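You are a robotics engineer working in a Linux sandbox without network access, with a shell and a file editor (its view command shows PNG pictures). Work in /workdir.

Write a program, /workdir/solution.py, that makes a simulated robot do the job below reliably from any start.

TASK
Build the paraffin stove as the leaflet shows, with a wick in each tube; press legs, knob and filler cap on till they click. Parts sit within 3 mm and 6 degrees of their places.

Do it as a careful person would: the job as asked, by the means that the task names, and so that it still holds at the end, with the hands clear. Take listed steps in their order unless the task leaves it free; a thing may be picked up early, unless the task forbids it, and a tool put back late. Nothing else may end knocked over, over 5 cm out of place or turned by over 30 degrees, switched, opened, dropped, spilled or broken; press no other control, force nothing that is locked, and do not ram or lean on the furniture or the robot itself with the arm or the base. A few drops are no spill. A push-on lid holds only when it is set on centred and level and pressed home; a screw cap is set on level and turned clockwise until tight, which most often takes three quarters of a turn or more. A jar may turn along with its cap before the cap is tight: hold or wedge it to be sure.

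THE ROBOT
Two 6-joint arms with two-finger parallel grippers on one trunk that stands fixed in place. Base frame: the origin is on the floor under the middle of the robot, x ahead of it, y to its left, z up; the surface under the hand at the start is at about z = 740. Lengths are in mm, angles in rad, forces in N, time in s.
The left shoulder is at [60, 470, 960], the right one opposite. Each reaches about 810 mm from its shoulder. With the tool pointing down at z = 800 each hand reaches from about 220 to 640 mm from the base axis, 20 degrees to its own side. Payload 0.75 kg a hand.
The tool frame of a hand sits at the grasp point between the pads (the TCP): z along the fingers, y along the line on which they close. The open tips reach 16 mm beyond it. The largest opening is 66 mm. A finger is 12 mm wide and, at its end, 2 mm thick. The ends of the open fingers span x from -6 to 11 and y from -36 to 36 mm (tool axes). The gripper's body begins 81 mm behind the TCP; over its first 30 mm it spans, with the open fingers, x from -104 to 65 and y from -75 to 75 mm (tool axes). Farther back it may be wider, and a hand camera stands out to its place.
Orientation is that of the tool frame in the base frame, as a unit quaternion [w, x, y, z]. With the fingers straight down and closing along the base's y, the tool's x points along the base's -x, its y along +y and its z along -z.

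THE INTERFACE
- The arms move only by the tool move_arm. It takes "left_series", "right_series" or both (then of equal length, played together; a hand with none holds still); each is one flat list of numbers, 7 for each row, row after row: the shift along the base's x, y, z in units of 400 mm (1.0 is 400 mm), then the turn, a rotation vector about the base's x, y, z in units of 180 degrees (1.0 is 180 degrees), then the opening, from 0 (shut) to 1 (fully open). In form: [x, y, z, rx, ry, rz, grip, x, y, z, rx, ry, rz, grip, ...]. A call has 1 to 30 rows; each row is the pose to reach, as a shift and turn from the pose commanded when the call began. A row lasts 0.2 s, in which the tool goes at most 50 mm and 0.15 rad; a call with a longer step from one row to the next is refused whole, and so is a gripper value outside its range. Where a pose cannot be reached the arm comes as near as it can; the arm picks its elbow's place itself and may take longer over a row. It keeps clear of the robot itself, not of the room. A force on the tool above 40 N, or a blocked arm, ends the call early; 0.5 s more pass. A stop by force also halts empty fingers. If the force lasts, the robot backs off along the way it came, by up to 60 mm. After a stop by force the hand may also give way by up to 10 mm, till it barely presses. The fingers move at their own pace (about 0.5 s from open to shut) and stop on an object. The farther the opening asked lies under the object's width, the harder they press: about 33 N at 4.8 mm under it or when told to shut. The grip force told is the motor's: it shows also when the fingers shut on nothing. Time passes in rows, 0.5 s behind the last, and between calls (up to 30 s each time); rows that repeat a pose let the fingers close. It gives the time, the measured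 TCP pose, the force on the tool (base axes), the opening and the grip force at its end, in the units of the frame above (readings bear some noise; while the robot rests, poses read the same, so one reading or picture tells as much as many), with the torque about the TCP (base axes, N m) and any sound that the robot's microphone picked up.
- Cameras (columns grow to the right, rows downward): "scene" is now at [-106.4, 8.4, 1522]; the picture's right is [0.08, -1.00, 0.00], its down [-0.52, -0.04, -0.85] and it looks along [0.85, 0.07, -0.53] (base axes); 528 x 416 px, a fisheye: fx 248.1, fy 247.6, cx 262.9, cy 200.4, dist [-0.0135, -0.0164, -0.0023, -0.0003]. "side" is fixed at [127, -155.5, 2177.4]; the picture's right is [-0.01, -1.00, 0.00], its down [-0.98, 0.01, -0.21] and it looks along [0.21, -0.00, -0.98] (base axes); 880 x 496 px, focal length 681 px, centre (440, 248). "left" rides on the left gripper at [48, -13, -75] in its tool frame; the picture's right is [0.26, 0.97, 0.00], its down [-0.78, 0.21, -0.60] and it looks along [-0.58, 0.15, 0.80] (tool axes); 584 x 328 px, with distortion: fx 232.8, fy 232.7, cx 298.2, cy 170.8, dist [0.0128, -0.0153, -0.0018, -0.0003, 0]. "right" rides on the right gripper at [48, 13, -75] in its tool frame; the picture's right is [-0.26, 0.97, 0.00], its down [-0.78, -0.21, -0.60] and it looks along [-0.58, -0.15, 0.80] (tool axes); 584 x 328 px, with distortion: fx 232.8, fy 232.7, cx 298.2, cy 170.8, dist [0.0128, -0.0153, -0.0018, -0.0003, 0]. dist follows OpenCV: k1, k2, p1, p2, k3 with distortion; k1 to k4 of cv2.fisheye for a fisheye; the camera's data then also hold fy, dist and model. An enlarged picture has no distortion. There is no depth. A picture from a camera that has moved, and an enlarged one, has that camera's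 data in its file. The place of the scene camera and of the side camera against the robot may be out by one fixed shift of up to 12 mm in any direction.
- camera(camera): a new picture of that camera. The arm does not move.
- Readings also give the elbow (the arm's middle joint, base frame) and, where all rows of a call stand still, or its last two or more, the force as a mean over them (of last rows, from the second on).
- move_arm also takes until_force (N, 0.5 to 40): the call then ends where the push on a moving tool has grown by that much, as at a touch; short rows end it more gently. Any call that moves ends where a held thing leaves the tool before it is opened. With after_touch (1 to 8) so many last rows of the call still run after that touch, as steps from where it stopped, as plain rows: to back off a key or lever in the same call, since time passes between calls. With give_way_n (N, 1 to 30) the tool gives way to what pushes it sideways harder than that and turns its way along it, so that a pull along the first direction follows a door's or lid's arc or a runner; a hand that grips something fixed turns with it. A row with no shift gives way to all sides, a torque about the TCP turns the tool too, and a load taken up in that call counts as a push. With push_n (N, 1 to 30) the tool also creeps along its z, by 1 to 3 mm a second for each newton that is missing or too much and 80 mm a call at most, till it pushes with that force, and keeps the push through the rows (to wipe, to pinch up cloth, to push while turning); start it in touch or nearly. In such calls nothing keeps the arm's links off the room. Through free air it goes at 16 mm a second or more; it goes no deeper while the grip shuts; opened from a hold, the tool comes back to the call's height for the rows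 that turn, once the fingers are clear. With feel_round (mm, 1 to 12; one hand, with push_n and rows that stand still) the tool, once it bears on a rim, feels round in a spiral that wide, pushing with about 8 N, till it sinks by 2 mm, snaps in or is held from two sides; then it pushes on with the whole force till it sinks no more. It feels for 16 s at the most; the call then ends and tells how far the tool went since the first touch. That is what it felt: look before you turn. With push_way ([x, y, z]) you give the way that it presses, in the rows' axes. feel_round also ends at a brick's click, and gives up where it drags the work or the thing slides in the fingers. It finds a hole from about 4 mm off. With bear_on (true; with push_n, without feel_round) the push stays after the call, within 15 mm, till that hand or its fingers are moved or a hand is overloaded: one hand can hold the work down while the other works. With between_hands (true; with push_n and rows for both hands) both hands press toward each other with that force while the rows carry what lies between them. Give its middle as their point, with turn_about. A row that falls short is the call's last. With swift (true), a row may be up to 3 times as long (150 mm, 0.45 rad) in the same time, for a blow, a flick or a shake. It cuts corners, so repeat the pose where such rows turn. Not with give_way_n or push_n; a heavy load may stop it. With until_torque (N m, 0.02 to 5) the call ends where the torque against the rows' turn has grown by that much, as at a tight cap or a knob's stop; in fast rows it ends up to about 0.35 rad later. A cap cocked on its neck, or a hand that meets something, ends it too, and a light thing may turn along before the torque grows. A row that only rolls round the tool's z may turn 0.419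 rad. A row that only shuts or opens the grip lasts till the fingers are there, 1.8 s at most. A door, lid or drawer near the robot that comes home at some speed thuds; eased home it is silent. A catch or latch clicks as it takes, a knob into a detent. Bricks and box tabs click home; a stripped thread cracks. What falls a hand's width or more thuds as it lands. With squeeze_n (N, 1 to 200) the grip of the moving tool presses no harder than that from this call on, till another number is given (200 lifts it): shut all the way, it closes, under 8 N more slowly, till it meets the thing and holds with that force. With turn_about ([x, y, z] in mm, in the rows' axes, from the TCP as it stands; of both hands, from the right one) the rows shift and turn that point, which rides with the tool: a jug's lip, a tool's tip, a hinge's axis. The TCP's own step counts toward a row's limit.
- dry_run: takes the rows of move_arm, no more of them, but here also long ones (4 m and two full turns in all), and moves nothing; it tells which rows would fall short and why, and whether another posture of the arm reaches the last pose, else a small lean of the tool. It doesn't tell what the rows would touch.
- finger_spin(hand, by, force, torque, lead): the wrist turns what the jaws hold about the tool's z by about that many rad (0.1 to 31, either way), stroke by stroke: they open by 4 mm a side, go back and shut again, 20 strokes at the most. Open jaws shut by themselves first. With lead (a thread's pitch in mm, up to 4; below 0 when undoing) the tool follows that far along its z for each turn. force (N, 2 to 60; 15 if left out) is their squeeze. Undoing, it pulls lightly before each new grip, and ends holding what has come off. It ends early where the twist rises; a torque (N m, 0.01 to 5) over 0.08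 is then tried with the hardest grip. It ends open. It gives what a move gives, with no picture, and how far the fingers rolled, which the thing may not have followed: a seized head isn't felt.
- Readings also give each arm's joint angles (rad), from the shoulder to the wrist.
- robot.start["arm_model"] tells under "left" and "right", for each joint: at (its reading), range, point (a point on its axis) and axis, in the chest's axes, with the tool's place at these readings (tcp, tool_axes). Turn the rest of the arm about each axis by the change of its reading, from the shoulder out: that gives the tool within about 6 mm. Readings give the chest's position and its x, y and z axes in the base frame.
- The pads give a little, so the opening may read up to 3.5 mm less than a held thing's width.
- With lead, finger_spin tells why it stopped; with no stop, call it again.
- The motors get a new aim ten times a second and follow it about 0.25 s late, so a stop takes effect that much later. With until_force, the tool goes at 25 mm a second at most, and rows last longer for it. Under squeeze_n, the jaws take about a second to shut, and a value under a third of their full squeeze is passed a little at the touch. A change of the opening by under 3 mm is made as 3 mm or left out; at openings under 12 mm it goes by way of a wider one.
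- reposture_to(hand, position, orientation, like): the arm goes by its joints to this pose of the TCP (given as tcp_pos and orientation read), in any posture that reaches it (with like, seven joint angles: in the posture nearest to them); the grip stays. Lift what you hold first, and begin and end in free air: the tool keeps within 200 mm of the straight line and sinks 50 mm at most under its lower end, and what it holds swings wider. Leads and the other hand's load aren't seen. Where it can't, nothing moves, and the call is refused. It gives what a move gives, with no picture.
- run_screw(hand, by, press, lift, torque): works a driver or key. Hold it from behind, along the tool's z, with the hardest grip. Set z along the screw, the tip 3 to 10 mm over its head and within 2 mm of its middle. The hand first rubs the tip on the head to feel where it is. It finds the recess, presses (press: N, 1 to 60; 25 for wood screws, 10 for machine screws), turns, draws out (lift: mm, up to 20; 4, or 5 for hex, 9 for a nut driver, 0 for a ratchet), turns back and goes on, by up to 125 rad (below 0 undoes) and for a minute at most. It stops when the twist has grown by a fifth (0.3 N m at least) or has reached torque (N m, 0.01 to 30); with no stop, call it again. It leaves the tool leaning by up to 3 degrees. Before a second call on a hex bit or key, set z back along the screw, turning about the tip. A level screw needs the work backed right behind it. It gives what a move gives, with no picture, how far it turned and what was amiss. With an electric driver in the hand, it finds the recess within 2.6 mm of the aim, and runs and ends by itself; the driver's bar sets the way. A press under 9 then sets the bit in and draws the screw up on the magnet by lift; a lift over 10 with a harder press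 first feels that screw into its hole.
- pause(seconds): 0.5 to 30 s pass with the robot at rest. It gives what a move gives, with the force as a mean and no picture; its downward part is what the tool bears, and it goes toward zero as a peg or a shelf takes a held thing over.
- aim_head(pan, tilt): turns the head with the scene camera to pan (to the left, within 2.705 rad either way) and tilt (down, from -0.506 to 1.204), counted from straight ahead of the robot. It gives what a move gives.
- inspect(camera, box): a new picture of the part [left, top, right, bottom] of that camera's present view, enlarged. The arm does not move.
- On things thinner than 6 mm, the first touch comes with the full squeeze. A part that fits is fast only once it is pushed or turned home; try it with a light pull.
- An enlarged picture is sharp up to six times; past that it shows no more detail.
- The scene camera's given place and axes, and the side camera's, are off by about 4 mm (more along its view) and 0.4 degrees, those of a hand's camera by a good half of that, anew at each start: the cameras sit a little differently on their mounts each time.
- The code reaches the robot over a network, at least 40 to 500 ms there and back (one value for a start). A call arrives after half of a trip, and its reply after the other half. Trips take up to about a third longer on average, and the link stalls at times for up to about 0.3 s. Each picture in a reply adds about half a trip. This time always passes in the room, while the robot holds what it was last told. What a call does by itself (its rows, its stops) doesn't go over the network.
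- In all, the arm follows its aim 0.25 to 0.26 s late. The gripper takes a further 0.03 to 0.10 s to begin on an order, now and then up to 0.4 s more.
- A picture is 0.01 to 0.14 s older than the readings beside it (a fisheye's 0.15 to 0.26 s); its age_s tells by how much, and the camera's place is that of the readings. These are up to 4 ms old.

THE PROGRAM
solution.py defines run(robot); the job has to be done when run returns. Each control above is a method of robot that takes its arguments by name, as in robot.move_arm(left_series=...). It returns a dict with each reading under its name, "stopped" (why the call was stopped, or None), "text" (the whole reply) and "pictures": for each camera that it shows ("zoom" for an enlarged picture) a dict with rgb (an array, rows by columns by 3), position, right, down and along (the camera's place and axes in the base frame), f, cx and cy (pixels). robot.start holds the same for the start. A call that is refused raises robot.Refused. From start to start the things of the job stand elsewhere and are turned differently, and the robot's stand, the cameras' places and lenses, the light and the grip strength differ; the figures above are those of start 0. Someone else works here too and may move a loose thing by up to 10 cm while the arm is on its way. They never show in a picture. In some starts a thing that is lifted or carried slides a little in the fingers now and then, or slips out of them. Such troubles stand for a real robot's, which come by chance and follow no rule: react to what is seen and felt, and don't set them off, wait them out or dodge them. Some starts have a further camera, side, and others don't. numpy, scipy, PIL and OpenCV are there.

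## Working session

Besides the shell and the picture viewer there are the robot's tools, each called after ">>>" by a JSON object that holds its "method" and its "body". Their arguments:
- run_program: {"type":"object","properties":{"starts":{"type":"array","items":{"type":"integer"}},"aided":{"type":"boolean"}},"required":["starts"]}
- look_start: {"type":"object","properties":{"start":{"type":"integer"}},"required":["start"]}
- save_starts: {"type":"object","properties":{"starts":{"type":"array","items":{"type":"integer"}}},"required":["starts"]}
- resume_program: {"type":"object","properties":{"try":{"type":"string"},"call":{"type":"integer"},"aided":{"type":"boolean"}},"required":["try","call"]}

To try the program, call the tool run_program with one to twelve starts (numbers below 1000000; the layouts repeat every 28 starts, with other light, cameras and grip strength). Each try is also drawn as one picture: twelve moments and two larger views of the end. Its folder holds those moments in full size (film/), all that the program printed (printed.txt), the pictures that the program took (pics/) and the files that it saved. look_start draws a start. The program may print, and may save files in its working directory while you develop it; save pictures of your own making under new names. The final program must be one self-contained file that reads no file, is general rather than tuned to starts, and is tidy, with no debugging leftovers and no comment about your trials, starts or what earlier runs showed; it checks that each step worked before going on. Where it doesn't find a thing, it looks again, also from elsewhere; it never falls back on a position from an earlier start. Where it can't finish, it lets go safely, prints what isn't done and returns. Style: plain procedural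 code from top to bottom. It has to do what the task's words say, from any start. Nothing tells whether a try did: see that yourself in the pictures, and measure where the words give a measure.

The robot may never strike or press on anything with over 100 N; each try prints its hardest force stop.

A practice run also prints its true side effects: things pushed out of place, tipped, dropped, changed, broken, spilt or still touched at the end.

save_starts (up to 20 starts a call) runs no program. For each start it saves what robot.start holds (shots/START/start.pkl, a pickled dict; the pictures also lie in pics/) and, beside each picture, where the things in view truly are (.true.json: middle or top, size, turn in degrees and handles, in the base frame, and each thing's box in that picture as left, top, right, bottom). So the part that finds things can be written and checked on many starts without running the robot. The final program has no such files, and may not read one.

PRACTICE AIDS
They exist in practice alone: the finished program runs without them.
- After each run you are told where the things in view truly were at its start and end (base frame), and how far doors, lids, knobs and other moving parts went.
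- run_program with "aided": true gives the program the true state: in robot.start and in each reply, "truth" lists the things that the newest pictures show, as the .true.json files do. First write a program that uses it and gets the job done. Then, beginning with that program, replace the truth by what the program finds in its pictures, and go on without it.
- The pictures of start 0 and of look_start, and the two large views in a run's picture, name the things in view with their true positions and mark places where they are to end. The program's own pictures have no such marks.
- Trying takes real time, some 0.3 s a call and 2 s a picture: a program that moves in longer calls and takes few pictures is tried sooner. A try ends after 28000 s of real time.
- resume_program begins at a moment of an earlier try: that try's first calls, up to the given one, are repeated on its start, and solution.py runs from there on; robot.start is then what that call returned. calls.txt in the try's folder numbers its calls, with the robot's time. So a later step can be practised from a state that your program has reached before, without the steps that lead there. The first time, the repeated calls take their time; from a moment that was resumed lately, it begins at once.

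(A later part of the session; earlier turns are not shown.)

```bash
cd /workdir && cat src/h_work.py
```

```text
# ---------------------------------------------------------------- picking up

def refit(thing, pics):
    """Corrects the place of a thing that stands or lies about; tells whether the pictures show it."""
    shape, others = thing.shape, screens(thing)
    slender = shape in (WICK, LEG)
    if shape is STAND:
        doubt = slack([4, 4, 1.5], [0.7, 0.7, 2])
    elif slender and thing.pose[2, 2] > 0.9:
        doubt = slack([3.5, 3.5, 1], 0.01) + slack(0.01, [1.5, 1.5, 0.01], thing.pose[:3, 3])
    else:
        doubt = slack([4, 4, 2], 0.01) + slack(0.01, np.array([1, 1, 0]) * (14 if shape in (KNOB, CAP) else 5) + 0.01,
                                               axes=thing.pose[:3, :3])
    seen = fit(shape, thing.pose, doubt, pics, others)
    if thing.tumbled and shape in (KNOB, CAP, LEG):
        flipped = fit(shape, thing.pose @ shift(0, 0, shape.height) @ spin(0, np.pi), doubt, pics, others)
        seen = flipped if flipped.score > seen.score + 0.03 else seen
    if seen.score < 0.42 or seen.count < 20:
        return False
    thing.pose = seen.pose
    return True


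def examine(thing):
    """Looks closely at a thing, and from another side if it is not made out."""
    target, others = carry(thing.pose, thing.shape.middle), screens(thing)
    marks = carry(thing.pose, thing.shape.beads)
    reach = 125 + 1.5 * max(thing.shape.radius, thing.shape.height / 2)
    views = []
    for _ in range(2):
        options = []
        for arm in WORLD.arms:
            for q in lookouts(arm, target, (reach, reach + 110), (0, 50 * DEG), count=600)[:40]:
                eye = (tool_pose(arm, q) @ arm.mount)[:3, 3]
                merit = (-3 * blocked(marks, eye, others).mean() - norm(eye - target) / 300 - 0.08 * norm(q - arm.q)
                         + sum(2 * min(norm(unit(eye - target) - view), 0.6) for view in views))
                options.append((merit, arm, q, unit(eye - target)))
        if not options:
            break
        _, arm, q, view = max(options, key=lambda o: o[0])
        open_wide(arm)
        travel(arm, q)
        steady(arm)
        views.append(view)
        thing.examined = refit(thing, [zoom(arm, marks, 14)])
        if thing.examined:
            return
    lose(thing, 'is no longer where it was')


def make_room(arm, postures):
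    """Takes the other arm away if it stands near any of these postures."""
    if apart(arm, *arm_balls(arm, postures)).min() < 45:
        park(other(arm))


def pick_up(plan):
    """Closes in on the part, looking twice, and lifts it."""
    thing, arm, craft, planned = plan.thing, plan.arm, plan.thing.shape.craft, plan.thing.pose
    grasp = inv(planned) @ tool_pose(arm, plan.pick[2])
    make_room(arm, plan.pick)
    travel(arm, plan.pick[0])
    set_grip(arm, craft.opening)
    pics, arm.retreat = [], tool_pose(arm)
    for back in (25, 0):
        marks = carry(thing.pose, thing.shape.beads)
        pics.append(zoom(arm, marks[norm(marks - carry(thing.pose, grasp[:3, 3])) < 150], 12))
        pics[-1].doubt = 0.25
        if not refit(thing, pics):
            lose(thing, 'is no longer where it was')
        change = gap(thing.pose, planned, grasp[:3, 3])
        tight = clearance(arm, solve(arm, thing.pose @ grasp), room(thing), alone=True) < -1
        if norm(change[:3]) > 10 or norm(change[3:]) > 12 * DEG or tight:
            raise Trouble(f'the {thing.name} lies otherwise than it seemed')
        miss = go(arm, thing.pose @ grasp @ shift(0, 0, -back), 3. if back else 1.5, free=back > 0)
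    if miss > 4 or abs(set_grip(arm, 0) - plan.width + 1.5) > 3.5:
        set_grip(arm, craft.opening)
        raise Trouble(f'the fingers missed the {thing.name}')
    off_centre = carry(inv(tool_pose(arm)) @ thing.pose @ grasp, PAD) - PAD
    thing.hold, thing.arm, thing.width = shift(off_centre * [1, 0, 1]) @ inv(grasp), arm, arm.width
    arm.load, arm.bearing, WORLD.worker = thing, True, arm
    arm.retreat = shift(craft.lift * UP) @ tool_pose(arm)
    withdraw(arm)


# ---------------------------------------------------------------- watching a part go in

def stove():
    """The tank with all that sits on it, as one model in the tank's frame."""
    solids, rings, sides, wires = [], [], [], []
    for part in WORLD.built:
        shape, T = part.shape, inv(WORLD.tank.pose) @ part.pose

        def at(z):
            return carry(T, z * UP)

        solids += [(T @ S, half, inner) for S, half, inner in shape.solids]
        rings += [(r, at(z)[2], x + at(z)[0], y + at(z)[1]) for r, z, x, y in shape.rings]
        sides += [(r, at(low)[2], at(high)[2], x + at(high)[0], y + at(high)[1]) for r, low, high, x, y in shape.sides]
        wires += [(r, at(z)[2], *at(z)[:2]) for r, z, _, _ in shape.wires]
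    return model(solids, rings, sides, TANK.lines, wires)


def register(pic):
    """Corrects a picture's place by the stove in it, so that what it shows is measured against the stove."""
    shape, pose, others = stove(), WORLD.tank.pose, screens(*WORLD.built)
    pic.doubt = 0.
    for doubt in slack(1.2 if pic.arm else 2.5, 0.35), slack(5, 1.2):
        seen = fit(shape, pose, doubt, [pic], others)
        if seen.score > 0.4 and seen.count > 30:
            pic.fix, pic.doubt = pose @ inv(seen.pose), 0.15
            return True
    return False


def stove_view():
    corners = carry(WORLD.tank.pose, [[x, y, z] for x in (-100, 100) for y in (-100, 100) for z in (30, 200)])
    return zoom(None, corners, 10)


def align_scene():
    """Sets the scene camera's place right by the tank, so that it shows from now on whether the stove has moved."""
    pic = stove_view()
    if register(pic):
        WORLD.scene_fix = pic.fix @ WORLD.scene_fix


def move_stove(pose):
    change = pose @ inv(WORLD.tank.pose)
    for part in WORLD.built:
        part.pose = change @ part.pose


def follow_stove():
    """Checks by the scene camera that the stove still stands where it did."""
    pic, pose = stove_view(), WORLD.tank.pose
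    pic.doubt = 0.1
    for doubt in slack([1.5, 1.5, 0.01], [0.01, 0.01, 0.6]), slack([7, 7, 0.01], [0.01, 0.01, 3]):
        seen = fit(stove(), pose, doubt, [pic], screens(*WORLD.built))
        if seen.count < 120:
            return
        if seen.score > 0.42:
            return move_stove(seen.pose)
    WORLD.doubtful = True
    raise Trouble('the stove is no longer where it was')


def seat_marks(thing, seat):
    """The foot of the part, and the mouth that it has to enter."""
    foot = thing.shape.beads[thing.shape.beads[:, 2] < 1] * [1.05, 1.05, 1]
    return np.vstack([carry(pose_of(thing), foot + 2 * UP), carry(seat, foot + (thing.shape.craft.entry + 1) * UP)])


def shown_share(marks, camera, others, balls):
    eye, ahead = camera[:3, 3], unit(carry(inv(camera), marks))
    return 1 - (blocked(marks, eye, others) | shaded(marks, eye, *balls) | (np.abs(ahead[:, 1]) > 0.55)).mean()


def stance_now():
    return [(a, a.q, a.width) for a in WORLD.arms]


def watch_from(arm, thing, marks, postures, eyes):
    """Sets the free arm's camera where it sees the marks well, across the views so far, and out of the way."""
    others, target, carrier = screens(thing), marks.mean(0), other(arm)
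    reach = 150 + 0.9 * thing.shape.radius
    options = lookouts(arm, target, (reach, reach + 150), (35 * DEG, 85 * DEG), count=2500, spare=40)
    options = np.vstack([arm.q, options[:150]])
    balls = arm_balls(arm, options)
    options = options[np.min([apart(arm, *balls, q) for q in postures], 0) > 45]
    hand, merits = arm_balls(carrier, carrier.q), []
    for q in options:
        camera = tool_pose(arm, q) @ arm.mount
        view = unit(target - camera[:3, 3])
        across = min([norm(np.cross(unit(target - e), view)) for e in eyes] + [0.75])
        merits.append(4 * shown_share(marks, camera, others, hand) + 3 * across - abs(view[2] + 0.45)
                      - abs(norm(target - camera[:3, 3]) - reach) / 250 - max(stretch(q) - 555, 0) / 40
                      - 9 * (view @ camera[:3, :3] @ [0, -0.25, 0.97] < 0.965)
                      - 0.1 * norm(q - arm.q) + 0.35 * np.array_equal(q, arm.q))
    for best in [options[i] for i in np.argsort(merits)[::-1][:4] if merits[i] > 0.5]:
        if np.array_equal(best, arm.q):
            return True
        if route(arm, best):
            travel(arm, best)
            set_grip(arm, 66) if arm.grip < 1 else steady(arm)
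            return True
    return False


def stove_picture(arm, thing, marks):
    """A picture of the part and its surroundings on the stove, if the stove is recognised in it."""
    pic = zoom(arm, marks, max(42 - thing.shape.radius, 18))
    return [pic] if register(pic) else []


def foot_doubt(seen, shape):
    lever = seen.pose[:3, 3] - carry(seen.pose, shape.middle)
    foot = np.c_[np.eye(3), np.cross(lever, np.eye(3))]
    return np.sqrt(np.linalg.eigvalsh((foot @ seen.cover @ foot.T)[:2, :2]).max())


def measure(thing, seat, postures):
    """Finds how the held part hangs in the fingers and against the stove, by views from several sides."""
    arm, shape, tool = thing.arm, thing.shape, tool_pose(thing.arm)
    marks, others, balls = seat_marks(thing, seat), screens(thing), robot_balls(stance_now())
    body = carry(pose_of(thing), shape.beads[shape.beads[:, 2] < 95])
    pics, found = [], None
    if shown_share(marks, camera_pose(WORLD.scene), others, balls) > 0.4:
        pics += stove_picture(None, thing, np.vstack([marks, body]))
    if shown_share(body, tool @ arm.mount, others, balls) > 0.3 and (not pics or shape.radius > 20):
        pics += stove_picture(arm, thing, np.vstack([marks, body]))
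    for look in range(3):
        if watch_from(other(arm), thing, marks, postures, [camera_pose(p)[:3, 3] for p in pics]):
            pics += stove_picture(other(arm), thing, np.vstack([marks, body]))
        for wide in (1, 3) if pics else ():
            doubt = slack(1, 0.3) + slack(wide * np.array([1.5, 0.5, 1.5]), wide * np.array([2, 3.5, 2]),
                                          carry(tool, PAD), tool[:3, :3])
            seen = fit(shape, pose_of(thing), doubt, pics, others)
            if seen.score > (found.score - 0.03 * wide if found else 0.42) and seen.count > 25:
                found = seen
            if seen.score > 0.6:
                break
        if found and foot_doubt(found, shape) < 0.7:
            break
    if found is None and not pics:
        WORLD.doubtful = True
        raise Trouble('the stove is no longer where it was')
    if found is None and thing.width < 3:
        lose(thing, 'is no longer in the fingers')
    if found is None:
        raise Trouble(f'the {thing.name} cannot be made out in the fingers')
    thing.hold = inv(tool) @ found.pose


def aligned(thing, seat):
    """The tool's pose that has the held part in its seat, with the least turn from where it is now."""
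    return nearest_seat(thing, seat) @ inv(thing.hold)


def nearest_seat(thing, seat):
    pose = pose_of(thing)
    if thing.shape is STAND:
        return min(seat @ thing.shape.craft.turns, key=lambda T: norm(gap(T, pose)[3:]))
    goal = swing(pose[:3, 2], seat[:3, 2], np.zeros(3)) @ pose
    goal[:3, 3] = seat[:3, 3]
    return goal


def height_over(thing, seat):
    return (pose_of(thing) - seat)[2, 3]


def align(thing, seat, hover, postures):
    """Holds the part straight over its seat, as the cameras confirm."""
    arm, craft = thing.arm, thing.shape.craft
    for _ in range(4):
        go(arm, shift(hover * UP) @ aligned(thing, seat), 3., thing.hold[:3, 3])
        measure(thing, seat, postures)
        low = solve(arm, shift(craft.short * UP) @ aligned(thing, seat))
        if clearance(arm, low, room(thing), alone=True) < -1 or not reachable(low, -0.08):
            raise Trouble(f'the {thing.name} has shifted in the fingers')
        miss = gap(shift(hover * UP) @ aligned(thing, seat), tool_pose(arm), thing.hold[:3, 3])
        if norm(miss[:2]) < 6 and norm(miss[3:]) < 6 * DEG:
            return
    raise Trouble(f'the {thing.name} does not come over its seat')


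def enter(thing, seat):
    """Lets the part's foot into the mouth of its seat; if it sits on the rim, it is rubbed about a little."""
    arm, craft = thing.arm, thing.shape.craft
    foot = thing.hold[:3, 3]
    go(arm, shift((craft.entry + 5) * UP) @ aligned(thing, seat), 1.2, foot)
    deep = shift((craft.entry - 8) * UP) @ aligned(thing, seat)
    for aside in [np.zeros(3)] + [polar(r, a + r) for r in (1.5, 3) for a in np.arange(4) * np.pi / 2]:
        glide(arm, shift(aside) @ deep, 3, free=False)
        if height_over(thing, seat) < craft.entry - 3.5:
            return True
    return False


def press(thing, seat):
    """Pushes the part straight down, ever harder, till it clicks."""
    arm, foot = thing.arm, thing.hold[:3, 3]
    for force in (11, 16, 20, 24, 27, 30):
        if WORLD.clicks > thing.clicks:
            break
        q = solve(arm, shift(max(height_over(thing, seat) - 3, 0) * UP) @ aligned(thing, seat))
        way = -np.sign(jacobian(arm, q, foot)[2]) * [0, 1, 1, 0, 1, 0]
        if play(arm, [aim_for(arm, q, 0.6 * way) + strain_for(arm, q, foot, -force * UP)] * 4)['stopped']:
            break
    steady(arm)
    return WORLD.clicks > thing.clicks


def let_go(thing):
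    """Opens the fingers and draws the hand back."""
    arm = thing.arm
    thing.pose, thing.arm, arm.load = pose_of(thing), None, None
    set_grip(arm, thing.shape.craft.opening - 5)
    arm.retreat = tool_pose(arm) @ shift(0, 0, -55)
    withdraw(arm)


def put_in(thing, seat, postures):
    """Carries the held part to its seat and fits it there."""
    arm, craft = thing.arm, thing.shape.craft
    make_room(arm, postures)
    travel(arm, postures[0])
    thing.clicks = WORLD.clicks
    for hover in craft.hovers:
        align(thing, seat, hover, postures)
    arm.retreat = shift(craft.hovers[-1] * UP) @ aligned(thing, seat)
    for _ in range(2):
        if enter(thing, seat):
            break
        align(thing, seat, craft.hovers[-1], postures)
    else:
        raise Trouble(f'the {thing.name} does not go in')
    arm.bearing = False
    glide(arm, shift((craft.short - 2) * UP) @ aligned(thing, seat), 6, free=False)
    if craft.press:
        press(thing, seat)
    let_go(thing)


def set_down(thing, place):
    """Sets the held part down on the board."""
    arm, postures = thing.arm, plan_place(thing, place)
    make_room(arm, postures)
    travel(arm, postures[0])
    go(arm, shift(8 * UP) @ aligned(thing, place), 2.)
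    arm.bearing = False
    glide(arm, shift(-2 * UP) @ aligned(thing, place), 3, free=False)
    let_go(thing)


def seated(thing, seat):
    """Looks at the part that was let go; tells whether it sits in its place."""
    shape, others, balls = thing.shape, screens(thing), robot_balls(stance_now())
    guess = nearest_seat(thing, seat)
    marks = carry(guess, shape.beads)
    marks = marks[~blocked(marks, marks.mean(0) + 500 * UP, others)]
    pics = []
    for arm in other(WORLD.worker), WORLD.worker, None:
        camera = tool_pose(arm) @ arm.mount if arm else camera_pose(WORLD.scene)
        if len(pics) < 2 and shown_share(marks, camera, others, balls) > 0.3:
            pics += stove_picture(arm, thing, marks)
    for doubt in slack([1, 1, 3], [1.5, 1.5, 0.5]), slack([3, 3, 8], [5, 5, 1]):
        seen = fit(shape, guess, doubt, pics, others) if pics else Record(score=0)
        if seen.score > 0.42:
            thing.pose = seen.pose
            miss = gap(nearest_seat(thing, seat), thing.pose, shape.middle)
            return norm(miss[:3]) < 2.6 and norm(miss[3:]) < 4 * DEG
    lose(thing, 'is not seen in its place')
```

```bash
cd /workdir && cat src/e_calib.py src/f_find.py src/dbg.py
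```

```text
# ---------------------------------------------------------------- calibration

FINGER_EDGES = [[(9.8, 33, 16), (-0.9, 33, 16)], [(-0.9, 33, 16), (-19.4, 38.2, -35)], [(8.5, 37.6, 15), (19.4, 58.4, -37)]]
OPEN_FINGERS = model([tube(0, 1, 0, 1)], lines=np.vstack([FINGER_EDGES, np.multiply(FINGER_EDGES, [1, -1, 1])]))


def find_mount(arm, pic):
    """How the camera sits on the hand, by the outline of the open fingers."""
    tool = tool_pose(arm, pic.q)
    pic.doubt = 0.
    seen = fit(OPEN_FINGERS, tool, slack([1.7, 1.7, 3], 0.2, camera_pose(pic)[:3, 3], tool[:3, :3]), [pic], None)
    pic.doubt = 0.4
    arm.mount_slack = np.array([0.3] * 3 + [0.15 * DEG] * 3) if seen.score > 0.5 else np.array([2.] * 3 + [0.2 * DEG] * 3)
    arm.mount = arm.mount_guess = inv(seen.pose) @ camera_pose(pic) if seen.score > 0.5 else arm.mount
    return seen


def adjust():
    """Fits the arms' bases, joint zeros and camera mounts, and the tank's place, to all views of the tank."""
    arm_slack = np.r_[[5.] * 3, [0.5 * DEG] * 3, np.array([1, 1, 1, 2.5, 2.5, 2.5]) * DEG]
    first, before = WORLD.tank_guess, WORLD.tank.pose

    def misses(x):
        for arm, y in zip(WORLD.arms, x[4:].reshape(2, 18)):
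            y = y * np.r_[arm_slack, arm.mount_slack]
            arm.base, arm.offset = twist(y[:6], arm.shoulder), y[6:12]
            arm.mount = arm.mount_guess @ twist(y[12:])
        WORLD.tank.pose = twist(np.r_[x[:3] * 15, 0, 0, x[3] * 5 * DEG], first[:3, 3]) @ first
        out = [v.weight @ gap(tool_pose(v.arm, v.q) @ v.arm.mount @ v.tank, WORLD.tank.pose, TANK.middle)
               for v in WORLD.views]
        return np.concatenate([r / (1 + (r @ r) / 60) ** 0.25 for r in out] + [x])

    WORLD.errors = least_squares(misses, WORLD.errors, max_nfev=12).x
    misfit = norm(misses(WORLD.errors)[:6 * len(WORLD.views)].reshape(-1, 6))
    change = WORLD.tank.pose @ inv(before)
    WORLD.scene_fix = change @ WORLD.scene_fix
    for thing in WORLD.things:
        if thing.pose is not None and thing is not WORLD.tank:
            thing.pose = change @ thing.pose
    return misfit


def note_view(pic, seen):
    camera, pivot = camera_pose(pic), carry(seen.pose, TANK.middle)
    floor = spread(slack(0.15, 0.08) + slack(0.1, 0.04, camera[:3, 3]), pivot)
    weight = inv(np.linalg.cholesky(seen.cover + floor @ floor.T))
    WORLD.views.append(Record(arm=pic.arm, q=pic.q, tank=inv(camera) @ seen.pose, weight=weight))


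def calibrate(arm):
    """Looks at the tank from many postures and learns where the hand truly is."""
    tank = WORLD.tank
    lever = np.array([2, 2, 2, 1, 1.5, 0.6])
    taken = []
    for attempt in range(16):
        target = carry(tank.pose, [0, 0, 105])
        options = lookouts(arm, target, (190, 300), (15 * DEG, 62 * DEG), spare=75 if len(taken) < 3 else 45)
        if not len(options):
            continue
        novelty = np.min([norm((options - q) * lever) for q in taken], 0) if taken else 0
        travel(arm, options[np.argmax(novelty - 0.35 * norm((options - arm.q) * lever))])
        steady(arm)
        doubt = 1 / (1 + len(taken))
        pic = zoom(arm, target, 90 + 30 * doubt)
        wrist = carry(tool_pose(arm), -HAND * UP)
        pic.doubt = 0.
        seen = fit(TANK, tank.pose, slack(2 + 7 * doubt, 1 + doubt) + slack(0, 2.3 * doubt, wrist), [pic], screens(tank))
        if seen.score > 0.42 and seen.count > 120:
            taken.append(arm.q)
            note_view(pic, seen)
            misfit = adjust()
        if len(taken) == 9:
            break
    if len(taken) < 6 or np.median(misfit[-len(taken):]) > 5:
        raise Trouble(f'the {arm.side} arm could not be calibrated')
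    arm.calibrated = True


# ---------------------------------------------------------------- finding things

UPRIGHT = [np.eye(4)]


def add_thing(name, shape, pose=None):
    WORLD.things.append(Record(name=name, shape=shape, pose=pose, last=pose, arm=None, hold=None, failures=0,
                               examined=False, tumbled=shape is KNOB))
    return WORLD.things[-1]


def stances(shape):
    """The ways in which a part can rest on a level surface: upright, on its head and on its side."""
    over = shift(0, 0, shape.height) @ spin(0, np.pi)
    side = shift(-shape.height / 2, 0, shape.radius) @ spin(1, np.pi / 2)
    lying = [spin(2, a) @ side for a in np.arange(0, np.pi, np.clip(4 / shape.height, 0.1, 0.4))]
    return UPRIGHT + [over] + (lying if shape.height > 0.8 * shape.radius else [])


def sweep(shape, stance, pic, area, others, most):
    """Likely places of the model in the area (x0, x1, y0, y1), standing as in the given pose."""
    cell = max(0.1 * (camera_pose(pic)[2, 3] - stance[2, 3]), 35)
    found = []
    for x in np.arange(area[0] + cell / 2, area[1] + cell / 2, cell):
        for y in np.arange(area[2] + cell / 2, area[3] + cell / 2, cell):
            T = shift(x, y, 0) @ stance
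            if not in_frame(pic, pixels(pic, carry(T, shape.middle)), -20):
                continue
            s = sightings(shape, T, pic, others)
            if len(s.uv) < 10:
                continue
            blur, stride = (3 if shape.radius * s.scale > 20 else 1.5), len(s.uv) // 90 + 1
            steps = np.arange(-cell / 2, cell / 2, blur / s.scale)
            moves = np.dstack(np.meshgrid(steps, steps)).reshape(-1, 2)
            uv = s.uv[::stride] + np.tensordot(moves, s.J[::stride, :, :2], (-1, -1))
            merit = edge_score(pic, uv, s.normals[::stride], blur).mean(-1) * len(s.uv) / (len(s.uv) + 15)
            if shape.colour:
                inside = pixels(pic, carry(T, core(shape))) + (moves @ s.J[:, :, :2].mean(0).T)[:, None]
                merit += 2 * tint(shape, pic, inside).mean(-1)
            found += [(merit[i], shift(*moves[i], 0) @ T, pic) for i in np.argsort(-merit)[:20]]
    return distinct(found, max(8, 0.3 * shape.radius), most)


def distinct(found, spacing, most):
    best = []
    for entry in sorted(found, key=lambda f: -f[0]):
        if len(best) < most and all(norm(entry[1][:2, 3] - b[1][:2, 3]) > spacing for b in best):
            best.append(entry)
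    return best


def judge(shape, seen):
    """A fit's worth by its edges and its colour."""
    inside = carry(seen.pose, core(shape))
    colour = np.mean([np.sort(tint(shape, s.pic, pixels(s.pic, inside)))[3:].mean() for s in seen.seen])
    return seen.score * seen.count / (seen.count + 8) + min(3 * colour, colour)


def vacant(points, *without):
    """Which points lie in front of the leaflet and outside the big round things."""
    free = distance(points, pack([(TABLE, WORLD.table.pose)])) > 0
    for t in WORLD.things:
        if t.pose is not None and not t.arm and t.shape in (TANK, INNER, OUTER, SHIELD) and t not in without:
            p = carry(inv(t.pose), points)
            free &= (norm(p[..., :2]) > min(t.shape.radius, 105)) | (p[..., 2] > t.shape.height)
    return free


def grounded(shape, seen):
    """A fit's pose, slid along the line of sight till the part just rests on the board or the table."""
    ray = unit(camera_pose(seen.seen[0].pic)[:3, 3] - carry(seen.pose, shape.middle))
    moves = np.outer(np.arange(-8, 12, 0.5), ray)
    floor = pack([(BOARD, WORLD.board.pose), (TABLE, WORLD.table.pose)])
    first = np.argmax(distance(carry(seen.pose, shape.beads) + moves[:, None], floor).min(1) > -0.2)
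    return shift(moves[first]) @ seen.pose if first else seen.pose


def search(thing, tiles, ways, level=0., tilt=6., yaw=0.1):
    """The best fit of the thing, resting in one of the given ways, within the tiles (picture, area)."""
    shape, others = thing.shape, screens(thing)
    floor = WORLD.board.pose.copy()
    floor[:3, 3] = 0, 0, floor[2, 3] + level
    found = [entry for pic, area in tiles for way in ways for entry in sweep(shape, floor @ way, pic, area, others, 4)]
    best = Record(worth=-1)
    for _, T, pic in distinct([f for f in found if vacant(carry(f[1], shape.middle), thing)], 12, 4):
        seen = fit(shape, T, slack([5, 5, 4], [tilt, tilt, yaw]), [pic], others)
        seen.worth = judge(shape, seen)
        best = max(best, seen, key=lambda s: s.worth)
    return best


def work_area(x0=-270, x1=240, y0=-510, y1=420):
    x, y = WORLD.board.pose[:2, 3]
    return x + x0, x + x1, y + y0, y + y1


def overview():
    """Enlarged pictures from the scene camera that together cover the work area."""
    tiles = []
    for x0, x1 in (-270, -50), (-50, 240):
        for y0, y1 in (-510, -200), (-200, 110), (110, 420):
            area = work_area(x0, x1, y0, y1)
            corners = [[x, y, WORLD.board.pose[2, 3] + z] for x in area[:2] for y in area[2:] for z in (0, 60)]
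            tiles.append((zoom(None, corners, 30), area))
    return tiles


def find_tank(level):
    """The tank, by the scene camera."""
    pic = zoom(None, [[x, y, level] for x in (330, 680) for y in (-330, 330)], 10)
    best = []
    for _, T, _ in sweep(TANK, shift(0, 0, level), pic, (380, 680, -320, 320), pack([(CART, np.eye(4))]), 3):
        close = zoom(None, carry(T, TANK.middle), 140)
        for turn in np.arange(-30, 31, 15) * DEG:
            best.append(fit(TANK, T @ spin(2, turn), slack([6, 6, 3], [0.3, 0.3, 5]), [close], pack([(CART, np.eye(4))])))
        seen = max(best, key=lambda s: s.score)
        if seen.score > 0.45:
            return swing(seen.pose[:3, 2], UP, carry(seen.pose, TANK.middle)) @ seen.pose
    raise Trouble('the tank was not found')


def survey(tiles):
    """Notes where the racks and all parts are, as far as the scene camera can see them."""
    WORLD.board.pose = fit(BOARD, WORLD.board.pose, slack([8, 8, 0.1], [0.01, 0.01, 1]), [pic for pic, _ in tiles],
                           screens()).pose
    for name, rack, holes, shape in (('wick', WICK_RACK, WICK_HOLES, WICK), ('leg', LEG_RACK, LEG_HOLES, LEG)):
        holder = add_thing(name + ' rack', rack)
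        seen = search(holder, tiles, UPRIGHT, tilt=0.1, yaw=2.)
        holder.pose = seen.pose if seen.worth > 0.3 else None
        for x, y in holes:
            add_thing(name, shape, None if holder.pose is None else holder.pose @ shift(x, y, 0))
    stand = add_thing('pot stand', STAND)
    seen = search(stand, tiles, [spin(2, a * DEG) for a in range(-60, 60, 15)], 12., 0.5, 5.)
    if seen.worth > 0.3:
        stand.pose = seen.pose
        add_thing('battens', BATTENS, seen.pose)
    for name, shape in (('wind shield', SHIELD), ('outer sleeve', OUTER), ('inner sleeve', INNER),
                        ('flame spreader', SPREADER), ('filler cap', CAP), ('knob', KNOB)):
        thing = add_thing(name, shape)
        seen = search(thing, tiles, stances(shape) if shape is KNOB else UPRIGHT, -3., 12., 12.)
        thing.pose = grounded(shape, seen) if seen.worth > 0.35 else None


def visible(points, pic, camera, others):
    ahead = carry(inv(camera), points)[:, 2] > 40
    return ahead & in_frame(pic, pixels(pic, points, camera), 15) & ~blocked(points, camera[:3, 3], others)


def scout(thing, ways):
    """Searches with the hands' cameras, first where the scene camera cannot see."""
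    x0, x1, y0, y1 = work_area(x1=200)
    spots = np.array([(x, y, WORLD.board.pose[2, 3] + 8) for x in np.arange(x0 + 30, x1, 18) for y in np.arange(y0, y1, 18)])
    others = screens(thing)
    spots = spots[vacant(spots, thing) & (distance(spots, others) > 6)]
    weights = np.where(blocked(spots, camera_pose(WORLD.scene)[:3, 3], others), 1, 0.03)
    weights *= np.where(spots[:, 0] < WORLD.tank.pose[0, 3] + 70, 1, 0.1)
    for _ in range(8):
        options = []
        for target in RNG.choice(spots, 10, p=weights / weights.sum()):
            for arm in [a for a in WORLD.arms if not a.load]:
                for q in lookouts(arm, target, (230, 340), (0, 40 * DEG), count=150, spare=60)[:3]:
                    camera = tool_pose(arm, q) @ arm.mount
                    shown = visible(spots, arm.whole, camera, others) & (norm(spots - target) < 170)
                    options.append((weights[shown].sum(), arm, q, shown))
        if not options:
            continue
        _, arm, q, shown = max(options, key=lambda o: o[0])
        travel(arm, q)
        low, high = spots[shown].min(0), spots[shown].max(0)
        seen = search(thing, [(zoom(arm, spots[shown], 20), (low[0] - 9, high[0] + 9, low[1] - 9, high[1] + 9))], ways,
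                      -3., 12., 12.)
        if seen.worth > 0.4:
            return grounded(thing.shape, seen)
        weights[shown] *= 0.02
    raise Trouble(f'the {thing.name} was not found')


def find_missing():
    for thing in WORLD.things:
        if thing.pose is None:
            thing.pose = scout(thing, stances(thing.shape))


def begin(robot):
    """Raises both arms out of the view and finds the tank."""
    WORLD.robot = robot
    WORLD.arms = [make_arm(side, robot.start) for side in ('left', 'right')]
    for arm in WORLD.arms:
        arm.whole = develop(robot.start['pictures'][arm.side], arm)
        find_mount(arm, arm.whole)
    for arm in WORLD.arms:
        hop(arm, np.r_[arm.q[0], arm.rest[1:3], arm.q[3:]])
        hop(arm, arm.rest)
    take(robot.aim_head(pan=0., tilt=0.9))
    WORLD.scene = photograph(None)
    pose = find_tank(752.)
    WORLD.tank, WORLD.board = add_thing('tank', TANK, pose), add_thing('board', BOARD, pose)
    WORLD.table = add_thing('table', TABLE, pose)
    WORLD.tank_guess, WORLD.errors, WORLD.built = pose, np.zeros(40), [WORLD.tank]


import pickle as _pickle, types as _types, time as _time, sys as _sys, traceback as _tb, os as _os
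np.set_printoptions(precision=2, suppress=True, linewidth=200)
class _P(_pickle.Pickler):
    def reducer_override(self, o):
        return (_types.SimpleNamespace, (), dict(vars(o))) if type(o) is Record else NotImplemented
class _U(_pickle.Unpickler):
    def find_class(self, m, n): return Record if n == 'SimpleNamespace' else super().find_class(m, n)
class _pk:
    dump = staticmethod(lambda o, f: (_P(f).dump(o), f.close()))
    load = staticmethod(lambda f: _U(f).load())
DBG = Record(n=0, log=[], calls=0, t0=_time.time(), fits=[], truth={}, spent={}, now=0, glides=[], fit_time=0)
def say(*a):
    print(f'[{DBG.calls}]', *[round(float(v), 2) if isinstance(v, (float, np.floating)) else v for v in a])
def overlay(pic, items, s=1):
    im = (255 * (pic.rgb[:, :, ::-1] / 255.) ** 0.7).astype(np.uint8)
    im = cv2.resize(im, None, fx=s, fy=s, interpolation=cv2.INTER_CUBIC)
    for uv, col in items:
        for u in uv:
            if np.abs(u).max() < 5000: cv2.circle(im, tuple(np.round(((u + .5) * s - .5) * 16).astype(int)), 9, col, -1, cv2.LINE_AA, 4)
    return im[::-1, ::-1].copy() if pic.arm else im
def shape_name(shape): return ([k for k, v in globals().items() if v is shape] + ['STOVE'])[0]
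class Spy:
    def __init__(self, robot): self.r = robot; self.start = robot.start; self.Refused = robot.Refused
    def __getattr__(self, name):
        def f(**kw):
            t0 = _time.time(); r = getattr(self.r, name)(**kw); DBG.calls += 1; DBG.spent[name] = DBG.spent.get(name, 0) + _time.time() - t0; DBG.now = r.get('time_s', DBG.now)
            for t in r.get('truth') or []: DBG.truth[(t['name'], round(t['centre'][0] / 20), round(t['centre'][1] / 20))] = t
            DBG.log.append((name, kw, {k: v for k, v in r.items() if k not in ('pictures', 'truth')})); DBG.last = r
            if r.get('stopped'): say('STOPPED', name, r['stopped'][:110])
            for l in r.get('text', '').split('\n'):
                if any(w in l for w in ('sound', 'click', 'thud', 'heard')): say('SOUND', l[:150])
            return r
        return f
def slim(o):
    d = {k: v for k, v in vars(o).items() if k not in ('fields', 'arm', 'stance', 'rgb')}
    d['arm'] = o.arm.side if o.arm else None; d['stance'] = [(q, w) for _, q, w in o.stance]; d['camera'] = camera_pose(o)
    return d
_develop = develop
def develop(p, arm):
    pic = _develop(p, arm); pic.id = DBG.calls
    return pic
def keep(pic, name):
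    _pk.dump(dict(slim(pic), rgb=pic.rgb), open(name + '.pic', 'wb'))
def save_state(name):
    robot = WORLD.robot; WORLD.robot = None
    for p in [WORLD.scene] + [a.whole for a in WORLD.arms]: p.fields = {}
    shapes = [t.shape for t in WORLD.things]
    for t in WORLD.things: t.shape = shape_name(t.shape) if any(v is t.shape for v in globals().values()) else t.shape
    _pk.dump(WORLD, open(f'{name}.state', 'wb')); WORLD.robot = robot
    for t, s in zip(WORLD.things, shapes): t.shape = s
    say('state', name)
def load_state(path, robot=None):
    vars(WORLD).update(vars(_pk.load(open(path, 'rb')))); WORLD.robot = robot
    for t in WORLD.things:
        if isinstance(t.shape, str): t.shape = globals()[t.shape]
def load_pic(path):
    d = _pk.load(open(path, 'rb')); d['arm'] = {a.side: a for a in WORLD.arms}.get(d['arm']); d['fields'] = {}
    d['stance'] = [(a, q, w) for a, (q, w) in zip(WORLD.arms, d['stance'])]
    return Record(**d)
_fit = fit
def fit(shape, guess, slacks, pics, others):
    t0 = _time.time(); r = _fit(shape, guess, slacks, pics, others); DBG.fit_time += _time.time() - t0
    if DBG.__dict__.get('quiet'): return r
    nm = shape_name(shape); DBG.n += 1
    d = gap(r.pose, guess, shape.middle)
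    say(f'  fit{DBG.n}', nm, [p.id for p in pics], f'sc {r.score:.2f} n {r.count}', d[:3], d[3:] / DEG)
    if WORLD.robot:
        for p in pics:
            if not _os.path.exists(f'p{p.id}.pic'): keep(p, f'p{p.id}')
        DBG.fits.append(dict(n=DBG.n, shape=nm, guess=guess, slacks=slacks, pics=[p.id for p in pics], others=others, pose=r.pose, score=r.score,
                             uv=[s.uv + s.A @ r.x if r.count else s.uv for s in r.seen]))
    return r
def guarded(job, robot):
    try: job(Spy(robot))
    except Exception: print(_tb.format_exc()[-600:])
    _pk.dump((DBG.log, DBG.fits, DBG.truth), open('log.pkl', 'wb'))
    _pk.dump(DBG.glides, open('glides.pkl', 'wb'))
    say('real time', _time.time() - DBG.t0, {k: round(v) for k, v in DBG.spent.items()}, 'fits', DBG.fit_time)
```

```bash
cd /workdir && cat src/c_vision.py && cat t19.py t16.py lp.sh build.sh ed.py
```

```text
# ---------------------------------------------------------------- pictures

def picture_pose(p):
    T = shift(p['position'])
    T[:3, :3] = Rotation.from_matrix(np.array([p['right'], p['down'], p['along']], float).T).as_matrix()
    return T


def develop(p, arm):
    """A picture with its lens, its place and the arms as they stood."""
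    pic = Record(rgb=np.asarray(p['rgb']), arm=arm, given=picture_pose(p), f=np.array([p['f'], p.get('fy', p['f'])]),
                 centre=np.array([p['cx'], p['cy']]), lens=p.get('model'), dist=p.get('dist'), fields={},
                 doubt=0.4 if arm else 1.5, fix=np.eye(4))
    if arm:
        arm.q = settle_reading(arm, arm.q, pic.given @ inv(arm.given_mount), 0.1)
        pic.q = arm.q
    pic.stance = [(a, a.q, a.width) for a in WORLD.arms]
    return pic


def photograph(arm, box=None):
    """A new picture from a hand's camera or, with no arm given, from the scene camera."""
    name = arm.side if arm else 'scene'
    if box is None:
        return develop(listen(WORLD.robot.camera(camera=name))['pictures'][name], arm)
    return develop(listen(WORLD.robot.inspect(camera=name, box=[int(b) for b in box]))['pictures']['zoom'], arm)


def camera_pose(pic):
    return pic.fix @ (tool_pose(pic.arm, pic.q) @ pic.arm.mount if pic.arm else WORLD.scene_fix @ pic.given)


def pixels(pic, points, camera=None):
    p = carry(inv(camera_pose(pic) if camera is None else camera), points)
    flat = p[..., :2] / np.maximum(p[..., 2:], 1e-3)
    r = np.minimum(norm(flat), 50)[..., None] + 1e-9
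    if pic.lens == 'fisheye':
        a = np.arctan(r)
        flat = unit(flat) * a * np.polyval([*pic.dist[::-1], 1], a * a)
    elif pic.lens:
        k1, k2, p1, p2, k3 = pic.dist
        r2, x, y = np.minimum(r * r, 3.), flat[..., :1], flat[..., 1:]
        skew = np.concatenate([2 * p1 * x * y + p2 * (r2 + 2 * x * x), p1 * (r2 + 2 * y * y) + 2 * p2 * x * y], -1)
        flat = flat * np.polyval([k3, k2, k1, 1], r2) + skew * (r2 < 3)
    return pic.centre + pic.f * flat


def in_frame(pic, uv, border=3):
    return ((uv > border) & (uv < np.array(pic.rgb.shape[1::-1]) - 1 - border)).all(-1)


def zoom(arm, points, margin):
    """An enlarged picture that shows the points with so many mm around them."""
    whole = arm.whole if arm else WORLD.scene
    camera = tool_pose(arm) @ arm.mount if arm else camera_pose(whole)
    around = np.vstack([np.eye(3), -np.eye(3)]) * margin
    uv = pixels(whole, (np.reshape(points, (-1, 1, 3)) + around).reshape(-1, 3), camera)
    size = np.array(whole.rgb.shape[1::-1], float)
    low, high = np.clip(uv.min(0), 0, size), np.clip(uv.max(0), 0, size)
    shape = size if arm else np.full(2, size[0])
    half = np.minimum(shape * np.clip(((high - low) / shape).max(), 1 / 6, 0.9), size) / 2
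    middle = np.clip((low + high) / 2, half, size - half)
    return photograph(arm, np.r_[middle - half, middle + half].round())


def sample(image, uv):
    flat = np.clip(uv, -9, 9999).reshape(-1, 2).astype(np.float32)
    grid = np.resize(flat, (len(flat) // 1000 + 1, 1000, 2))
    values = cv2.remap(image, grid, None, cv2.INTER_LINEAR)
    return values.reshape(-1, *image.shape[2:])[:len(flat)].reshape(uv.shape[:-1] + image.shape[2:])


def edge_field(pic, blur):
    """Thin edges as vectors of twice their angle, spread over so many pixels."""
    if 'thin' not in pic.fields:
        tone = cv2.GaussianBlur(np.sqrt(pic.rgb.astype(np.float32) + 4), (0, 0), 0.9)
        gx, gy = cv2.Sobel(tone, -1, 1, 0) / 8, cv2.Sobel(tone, -1, 0, 1) / 8
        z = ((gx + 1j * gy) ** 2).sum(2)
        strength, angle = np.abs(z).astype(np.float32), np.angle(z) / 2
        here = np.dstack(np.meshgrid(np.arange(z.shape[1]), np.arange(z.shape[0])))
        step = np.dstack([np.cos(angle), np.sin(angle)])
        crest = (strength >= sample(strength, here + step)) & (strength >= sample(strength, here - step))
        pic.grain = 3 * np.sqrt(np.percentile(strength, 35)) + 0.04
        z = z * crest / (strength + pic.grain ** 2)
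        pic.fields.update(tone=tone, thin=np.dstack([z.real, z.imag]).astype(np.float32))
    if blur not in pic.fields:
        pic.fields[blur] = cv2.GaussianBlur(pic.fields['thin'], (0, 0), blur) * np.float32(2.5 * blur)
    return pic.fields[blur]


def edge_score(pic, uv, normals, blur):
    doubled = np.stack([normals[..., 0] ** 2 - normals[..., 1] ** 2, 2 * normals[..., 0] * normals[..., 1]], -1)
    return np.clip((sample(edge_field(pic, blur), uv) * doubled).sum(-1), -0.3, 1)


def tint(shape, pic, uv):
    """How strongly the picture shows the model's colour at these pixels; above 0 is enough."""
    if shape.colour is None:
        return np.zeros(uv.shape[:-1])
    if shape.colour not in pic.fields:
        r, g, b = cv2.GaussianBlur(pic.rgb.astype(np.float32), (0, 0), 1.5).transpose(2, 0, 1)
        pic.fields[shape.colour] = {'red': (r - np.maximum(g, b)) / (r + 15) - 0.45,
                                    'yellow': (g - b - np.abs(r - g)) / (g + 15) - 0.25,
                                    'white': np.log((b + 10) / (cv2.blur(b, (61, 61)) + 10)) / 3}[shape.colour]
    return np.clip(sample(pic.fields[shape.colour], uv), -0.5, 0.2)


def core(shape):
    """Some points inside a round, solid part."""
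    return polar(0.4 * shape.radius, np.arange(7) * 2.4, np.linspace(0.2, 0.8, 7) * shape.height)


def outline(shape, eye, spacing):
    """Points on the model's edges with their directions, for an eye in the model's frame."""
    points, ways = [], []
    lines = list(shape.lines)
    for r, z, x, y in shape.rings:
        a = np.linspace(0, 2 * np.pi, int(np.clip(2 * np.pi * r / spacing, 6, 22 + r)), endpoint=False)
        points.append(polar(r, a, z) + [x, y, 0])
        ways.append(polar(1, a + np.pi / 2))
    for r, z, x, y in shape.wires:
        a = np.linspace(0, 2 * np.pi, int(np.clip(2 * np.pi * r / spacing, 6, 22 + r)), endpoint=False)
        wire = polar(r, a, z) + [x, y, 0]
        across = 1.2 * unit(np.cross(polar(1, a + np.pi / 2), wire - eye))
        points += [wire + across, wire - across]
        ways += [polar(1, a + np.pi / 2)] * 2
    for r, low, high, x, y in shape.sides:
        d = eye[:2] - [x, y]
        for a in np.arctan2(d[1], d[0]) + np.array([1, -1]) * np.arccos(min(1, r / (norm(d) + 1e-6))):
            lines.append(polar(r, a, np.array([low, high])) + [x, y, 0])
    for a, b in lines:
        n = int(np.clip(norm(b - a) / spacing, 2, 40))
        points.append(a + np.outer((np.arange(n) + .5) / n, b - a))
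        ways.append(np.tile(unit(b - a), (n, 1)))
    return np.vstack(points), np.vstack(ways)


def robot_balls(stance):
    balls = [arm_balls(arm, q, width) for arm, q, width in stance]
    return np.vstack([b[0] for b in balls]), np.concatenate([b[1] for b in balls])


def sightings(shape, T, pic, others):
    """The edge points that the picture should show, and how they move in it with the model's pose."""
    camera, pivot = camera_pose(pic), carry(T, shape.middle)
    eye = camera[:3, 3]
    scale = pic.f[0] / max(norm(pivot - eye), 50)
    points, ways = outline(shape, carry(inv(T), eye), 5 / scale)
    points, ways = carry(T, points), ways @ T[:3, :3].T
    keep = in_frame(pic, pixels(pic, points, camera)) & (np.abs((ways * unit(points - eye)).sum(1)) < 0.97)
    if others is not None:
        keep &= ~blocked(points, eye, pack([(shape, T)])) & ~blocked(points, eye, others)
        keep &= ~shaded(points, eye, *robot_balls(pic.stance))
    points, ways = points[keep], ways[keep]
    uv = pixels(pic, points, camera)
    slope = np.stack([pixels(pic, points + 0.01 * e, camera) - uv for e in np.eye(3)], -1) * 100
    along = unit((slope @ ways[..., None])[..., 0])
    J = np.concatenate([slope, np.cross((points - pivot)[:, None], slope)], -1)
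    return Record(pic=pic, uv=uv, normals=along[:, ::-1] * [1, -1], J=J, scale=scale, slip=pic.doubt * scale)


def slack(shifts, turns, point=None, axes=np.eye(3)):
    """How unsure a pose is: mm along and degrees about the axes, turning about the point or the model's middle."""
    return [(np.broadcast_to(shifts, 3), np.broadcast_to(turns, 3) * DEG, point, axes)]


def spread(slacks, pivot):
    columns = []
    for shifts, turns, point, axes in slacks:
        lever = np.zeros(3) if point is None else pivot - point
        columns += [np.r_[a * s, 0, 0, 0] for a, s in zip(axes.T, shifts)]
        columns += [np.r_[np.cross(a, lever), a] * t for a, t in zip(axes.T, turns)]
    return np.linalg.cholesky(np.transpose(columns) @ np.array(columns) + np.diag([1e-6] * 3 + [1e-10] * 3))


def stacked(seen, L):
    """Pixel shifts for all unknowns: the pose, and a small shift of each picture."""
    for i, s in enumerate(seen):
        s.A = np.concatenate([s.J @ L, np.zeros((len(s.uv), 2, 2 * len(seen)))], -1)
        s.A[:, :, 6 + 2 * i:8 + 2 * i] = s.slip * np.eye(2)
    return np.vstack([(s.A * s.normals[..., None]).sum(1) for s in seen])


def climb(seen, L, start):
    """Random search from many guesses, on ever sharper edges, for the pose that suits the pictures best."""
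    across = stacked(seen, L)
    metric, stride = across.T @ across / len(across), len(across) // 260 + 1

    def merit(x, blur):
        total = [edge_score(s.pic, s.uv[::stride] + np.tensordot(x, s.A[::stride], (-1, -1)), s.normals[::stride], blur)
                 for s in seen]
        return np.concatenate(total, -1).mean(-1) - 0.004 * (x * x).sum(-1)

    wander = np.sqrt(np.trace(metric))
    blurs = [b for b in (12, 6, 3, 1.5) if b < max(wander / 3.5, 3.1)]
    x = np.vstack([start, 1.2 * RNG.normal(size=(1500, len(start)))])
    x = x[np.r_[0, np.argsort(-merit(x, blurs[0]))[:31]]]
    for blur in blurs:
        step = np.linalg.cholesky(np.linalg.inv(metric / (0.6 * blur) ** 2 + 5 * np.eye(len(start))))
        for size in (1, 1, 0.7, 0.7, 0.4):
            tries = x[:, None] + size * RNG.normal(size=(len(x), 14, len(start))) @ step.T
            tries[:, 0] = x
            merits = merit(tries, blur)
            x = tries[np.arange(len(x)), merits.argmax(1)]
        x = x[np.argsort(-merits.max(1))[:max(8, len(x) * 2 // 3)]]
    return x[0]


def nearest_edges(s, uv, reach):
    """For each point the way along its normal to the best edge nearby, and a weight."""
    edge_field(s.pic, 1.5)
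    steps = np.arange(-reach - 1, reach + 1.01, 0.5)
    line = uv[:, None] + steps[:, None] * s.normals[:, None]
    tone = sum(sample(s.pic.fields['tone'], line + k * s.normals[:, None, ::-1] * [1, -1]) for k in (-1.5, 0, 1.5)) / 3
    g = norm(tone[:, 2:] - tone[:, :-2])
    left, mid, right = g[:, :-2], g[:, 1:-1], g[:, 2:]
    merit = mid * (mid >= left) * (mid >= right) * np.exp(-(steps[2:-2] / reach) ** 2 * 1.5)
    pick = np.arange(len(uv)), merit.argmax(1)
    bend = np.minimum(left[pick] - 2 * mid[pick] + right[pick], -1e-6)
    way = steps[2:-2][pick[1]] + 0.5 * np.clip(0.5 * (left[pick] - right[pick]) / bend, -1, 1)
    return way, (merit[pick] > 0) * mid[pick] ** 2 / (mid[pick] ** 2 + s.pic.grain ** 2) * in_frame(s.pic, uv)


def fit(shape, guess, slacks, pics, others):
    """The model's pose by the pictures, with a score from 0 to 1 for how well its edges are borne out."""
    pivot = carry(guess, shape.middle)
    L = spread(slacks, pivot)
    x, T = np.zeros(6 + 2 * len(pics)), guess
    for reach in (None, None, 3, 2, 2):
        seen = [sightings(shape, T, pic, others) for pic in pics]
        if sum(len(s.uv) for s in seen) < 10:
            return Record(pose=guess, score=0., count=0, seen=seen)
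        across = stacked(seen, L)
        for s in seen:
            s.uv = s.uv - s.A[..., :6] @ x[:6]
        if reach is None:
            x = climb(seen, L, x)
        else:
            found = [nearest_edges(s, s.uv + s.A @ x, reach) for s in seen]
            goal = across @ x + np.concatenate([f[0] for f in found])
            noise = np.concatenate([np.full(len(s.uv), np.hypot(0.5, 0.12 * s.scale)) for s in seen])
            for _ in range(6):
                weight = np.concatenate([f[1] for f in found]) / (noise ** 2 + (across @ x - goal) ** 2) / 3
                info = across.T @ (across * weight[:, None])
                x = np.linalg.solve(info + np.eye(len(x)), across.T @ (weight * goal))
        T = twist(L @ x[:6], pivot) @ guess
    scores = np.concatenate([edge_score(s.pic, s.uv + s.A @ x, s.normals, 1.5) for s in seen])
    return Record(pose=T, score=scores.mean(), count=len(scores), seen=seen, x=x, stray=norm(x[:6]),
                  cover=L @ np.linalg.inv(info + np.eye(len(x)))[:6, :6] @ L.T)


from lib import *; import lib,time
DBG.quiet=True
load_state('runs/020_start11/s2_87.state'); L,R=WORLD.arms
log,fits,truth=lib._pk.load(open('runs/020_start11/log.pkl','rb'))
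take([l for l in log if 'left_tcp_pos' in l[2]][-1][2])
P=[f for f in fits if f['shape']=='WICK'][-1]['pose']
t=min([t for t in WORLD.things if t.name=='wick'],key=lambda t:norm(t.pose[:3,3]-P[:3,3]))
t.hold=inv(tool_pose(L))@shift(0,0,58)@P; t.arm=L; L.load=t; t.width=6.6
ps=plan_place(t,WORLD.tank.pose@STEPS[2][1]); print(L.q,ps[0],R.q)
print(clearance(L,np.array([L.q,ps[0]]),room(t),load_of(L)))
t0=time.time(); print(route(L,ps[0]),time.time()-t0)
path=np.linspace(L.q,ps[0],12); print(clearance(L,path,room(t),load_of(L))); print(tool_pose(L,path)[:,:3,3].T)
from lib import *
import sys,time,json,pickle,glob
DBG.quiet=True
load_state('runs/013_start11/found.state')
for a in WORLD.arms: a.q=a.rest
for t in WORLD.things: t.failures=[]
def named(n): return [t for t in WORLD.things if t.name == n]
P0=[t.pose for t in WORLD.things]
def layout(s):
    d={}
    for f in glob.glob(f'shots/{s}/pics/*.true.json'):
        for t in json.load(open(f))['things']: d[t['name']]=np.array(t['centre'][:2])
    return d
def setup(s):
    d=layout(s); xy=d['stove tank']
    for t,p in zip(WORLD.things,P0):
        t.pose=shift(xy[0]-480,xy[1]+20,0)@p
        if t.name in d and t.shape in (INNER,OUTER,SHIELD,SPREADER): t.pose=shift(*(d[t.name]+[-4,3]),751)
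    return xy
def best(t,seat):
    o=[]
    for arm in WORLD.arms:
        q,m=rate_places(arm,t,seat,t.shape.craft.grips); o.append(m.max())
    return '/'.join('--' if v==-np.inf else f'{v:.0f}' for v in o)
if __name__=='__main__':
  for s in sorted(range(28),key=lambda s:tuple(layout(s)['stove tank'][::-1])):
    xy=setup(s); T=WORLD.tank.pose; out=[]
    out.append('knob '+best(named('knob')[0],T@shift(*PIN,88))); out.append('cap '+best(named('filler cap')[0],T@shift(*NECK,61)))
    out.append('wick '+' '.join(best(named('wick')[0],T@shift(*TUBES[i],60)) for i in (0,7)))
    for n in ('inner sleeve','outer sleeve','wind shield'): out.append(n[:2]+' '+best(named(n)[0],T@shift(0,0,126))); named(n)[0].pose=T@shift(0,0,126)
    out.append('sp '+best(named('flame spreader')[0],T@shift(0,0,203)))
    out.append('leg '+' '.join(best(named('leg')[0],T@shift(*p,56)) for p in SOCKETS))
    for t,p in zip(named('leg'),SOCKETS): t.pose=T@shift(*p,56)
    out.append('st '+best(named('pot stand')[0],T@shift(0,0,222)))
    print(s,xy.astype(int),' | '.join(out))
#!/bin/bash
# compact print of the last run
cd /workdir; d=${2:-$(ls -d runs/*/ | tail -1)}; cut -c1-150 $d/printed.txt | grep -v "STOVE.*sc 0.[5-9]" | grep -v "state s" | grep -v "${1:-XXXX}"
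#!/bin/bash
cd /workdir; cat src/[a-z]_*.py src/dbg.py > lib.py
[ -n "$1" ] && cat lib.py dev/common.py $1 > solution.py
python3 -c "import ast;ast.parse(open('solution.py').read())"
def sub(path,*pairs):
    path='/workdir/src/'+path if '/' not in path else path
    s=open(path).read()
    for a,b in zip(pairs[::2],pairs[1::2]):
        assert s.count(a)==1,(path,a,s.count(a)); s=s.replace(a,b)
    open(path,'w').write(s)
def swap(path,start,end,new):
    path='/workdir/src/'+path if '/' not in path else path
    s=open(path).read(); a=s.index(start); b=s.index(end,a+1) if end else len(s)
    open(path,'w').write(s[:a]+new+s[b:])
```

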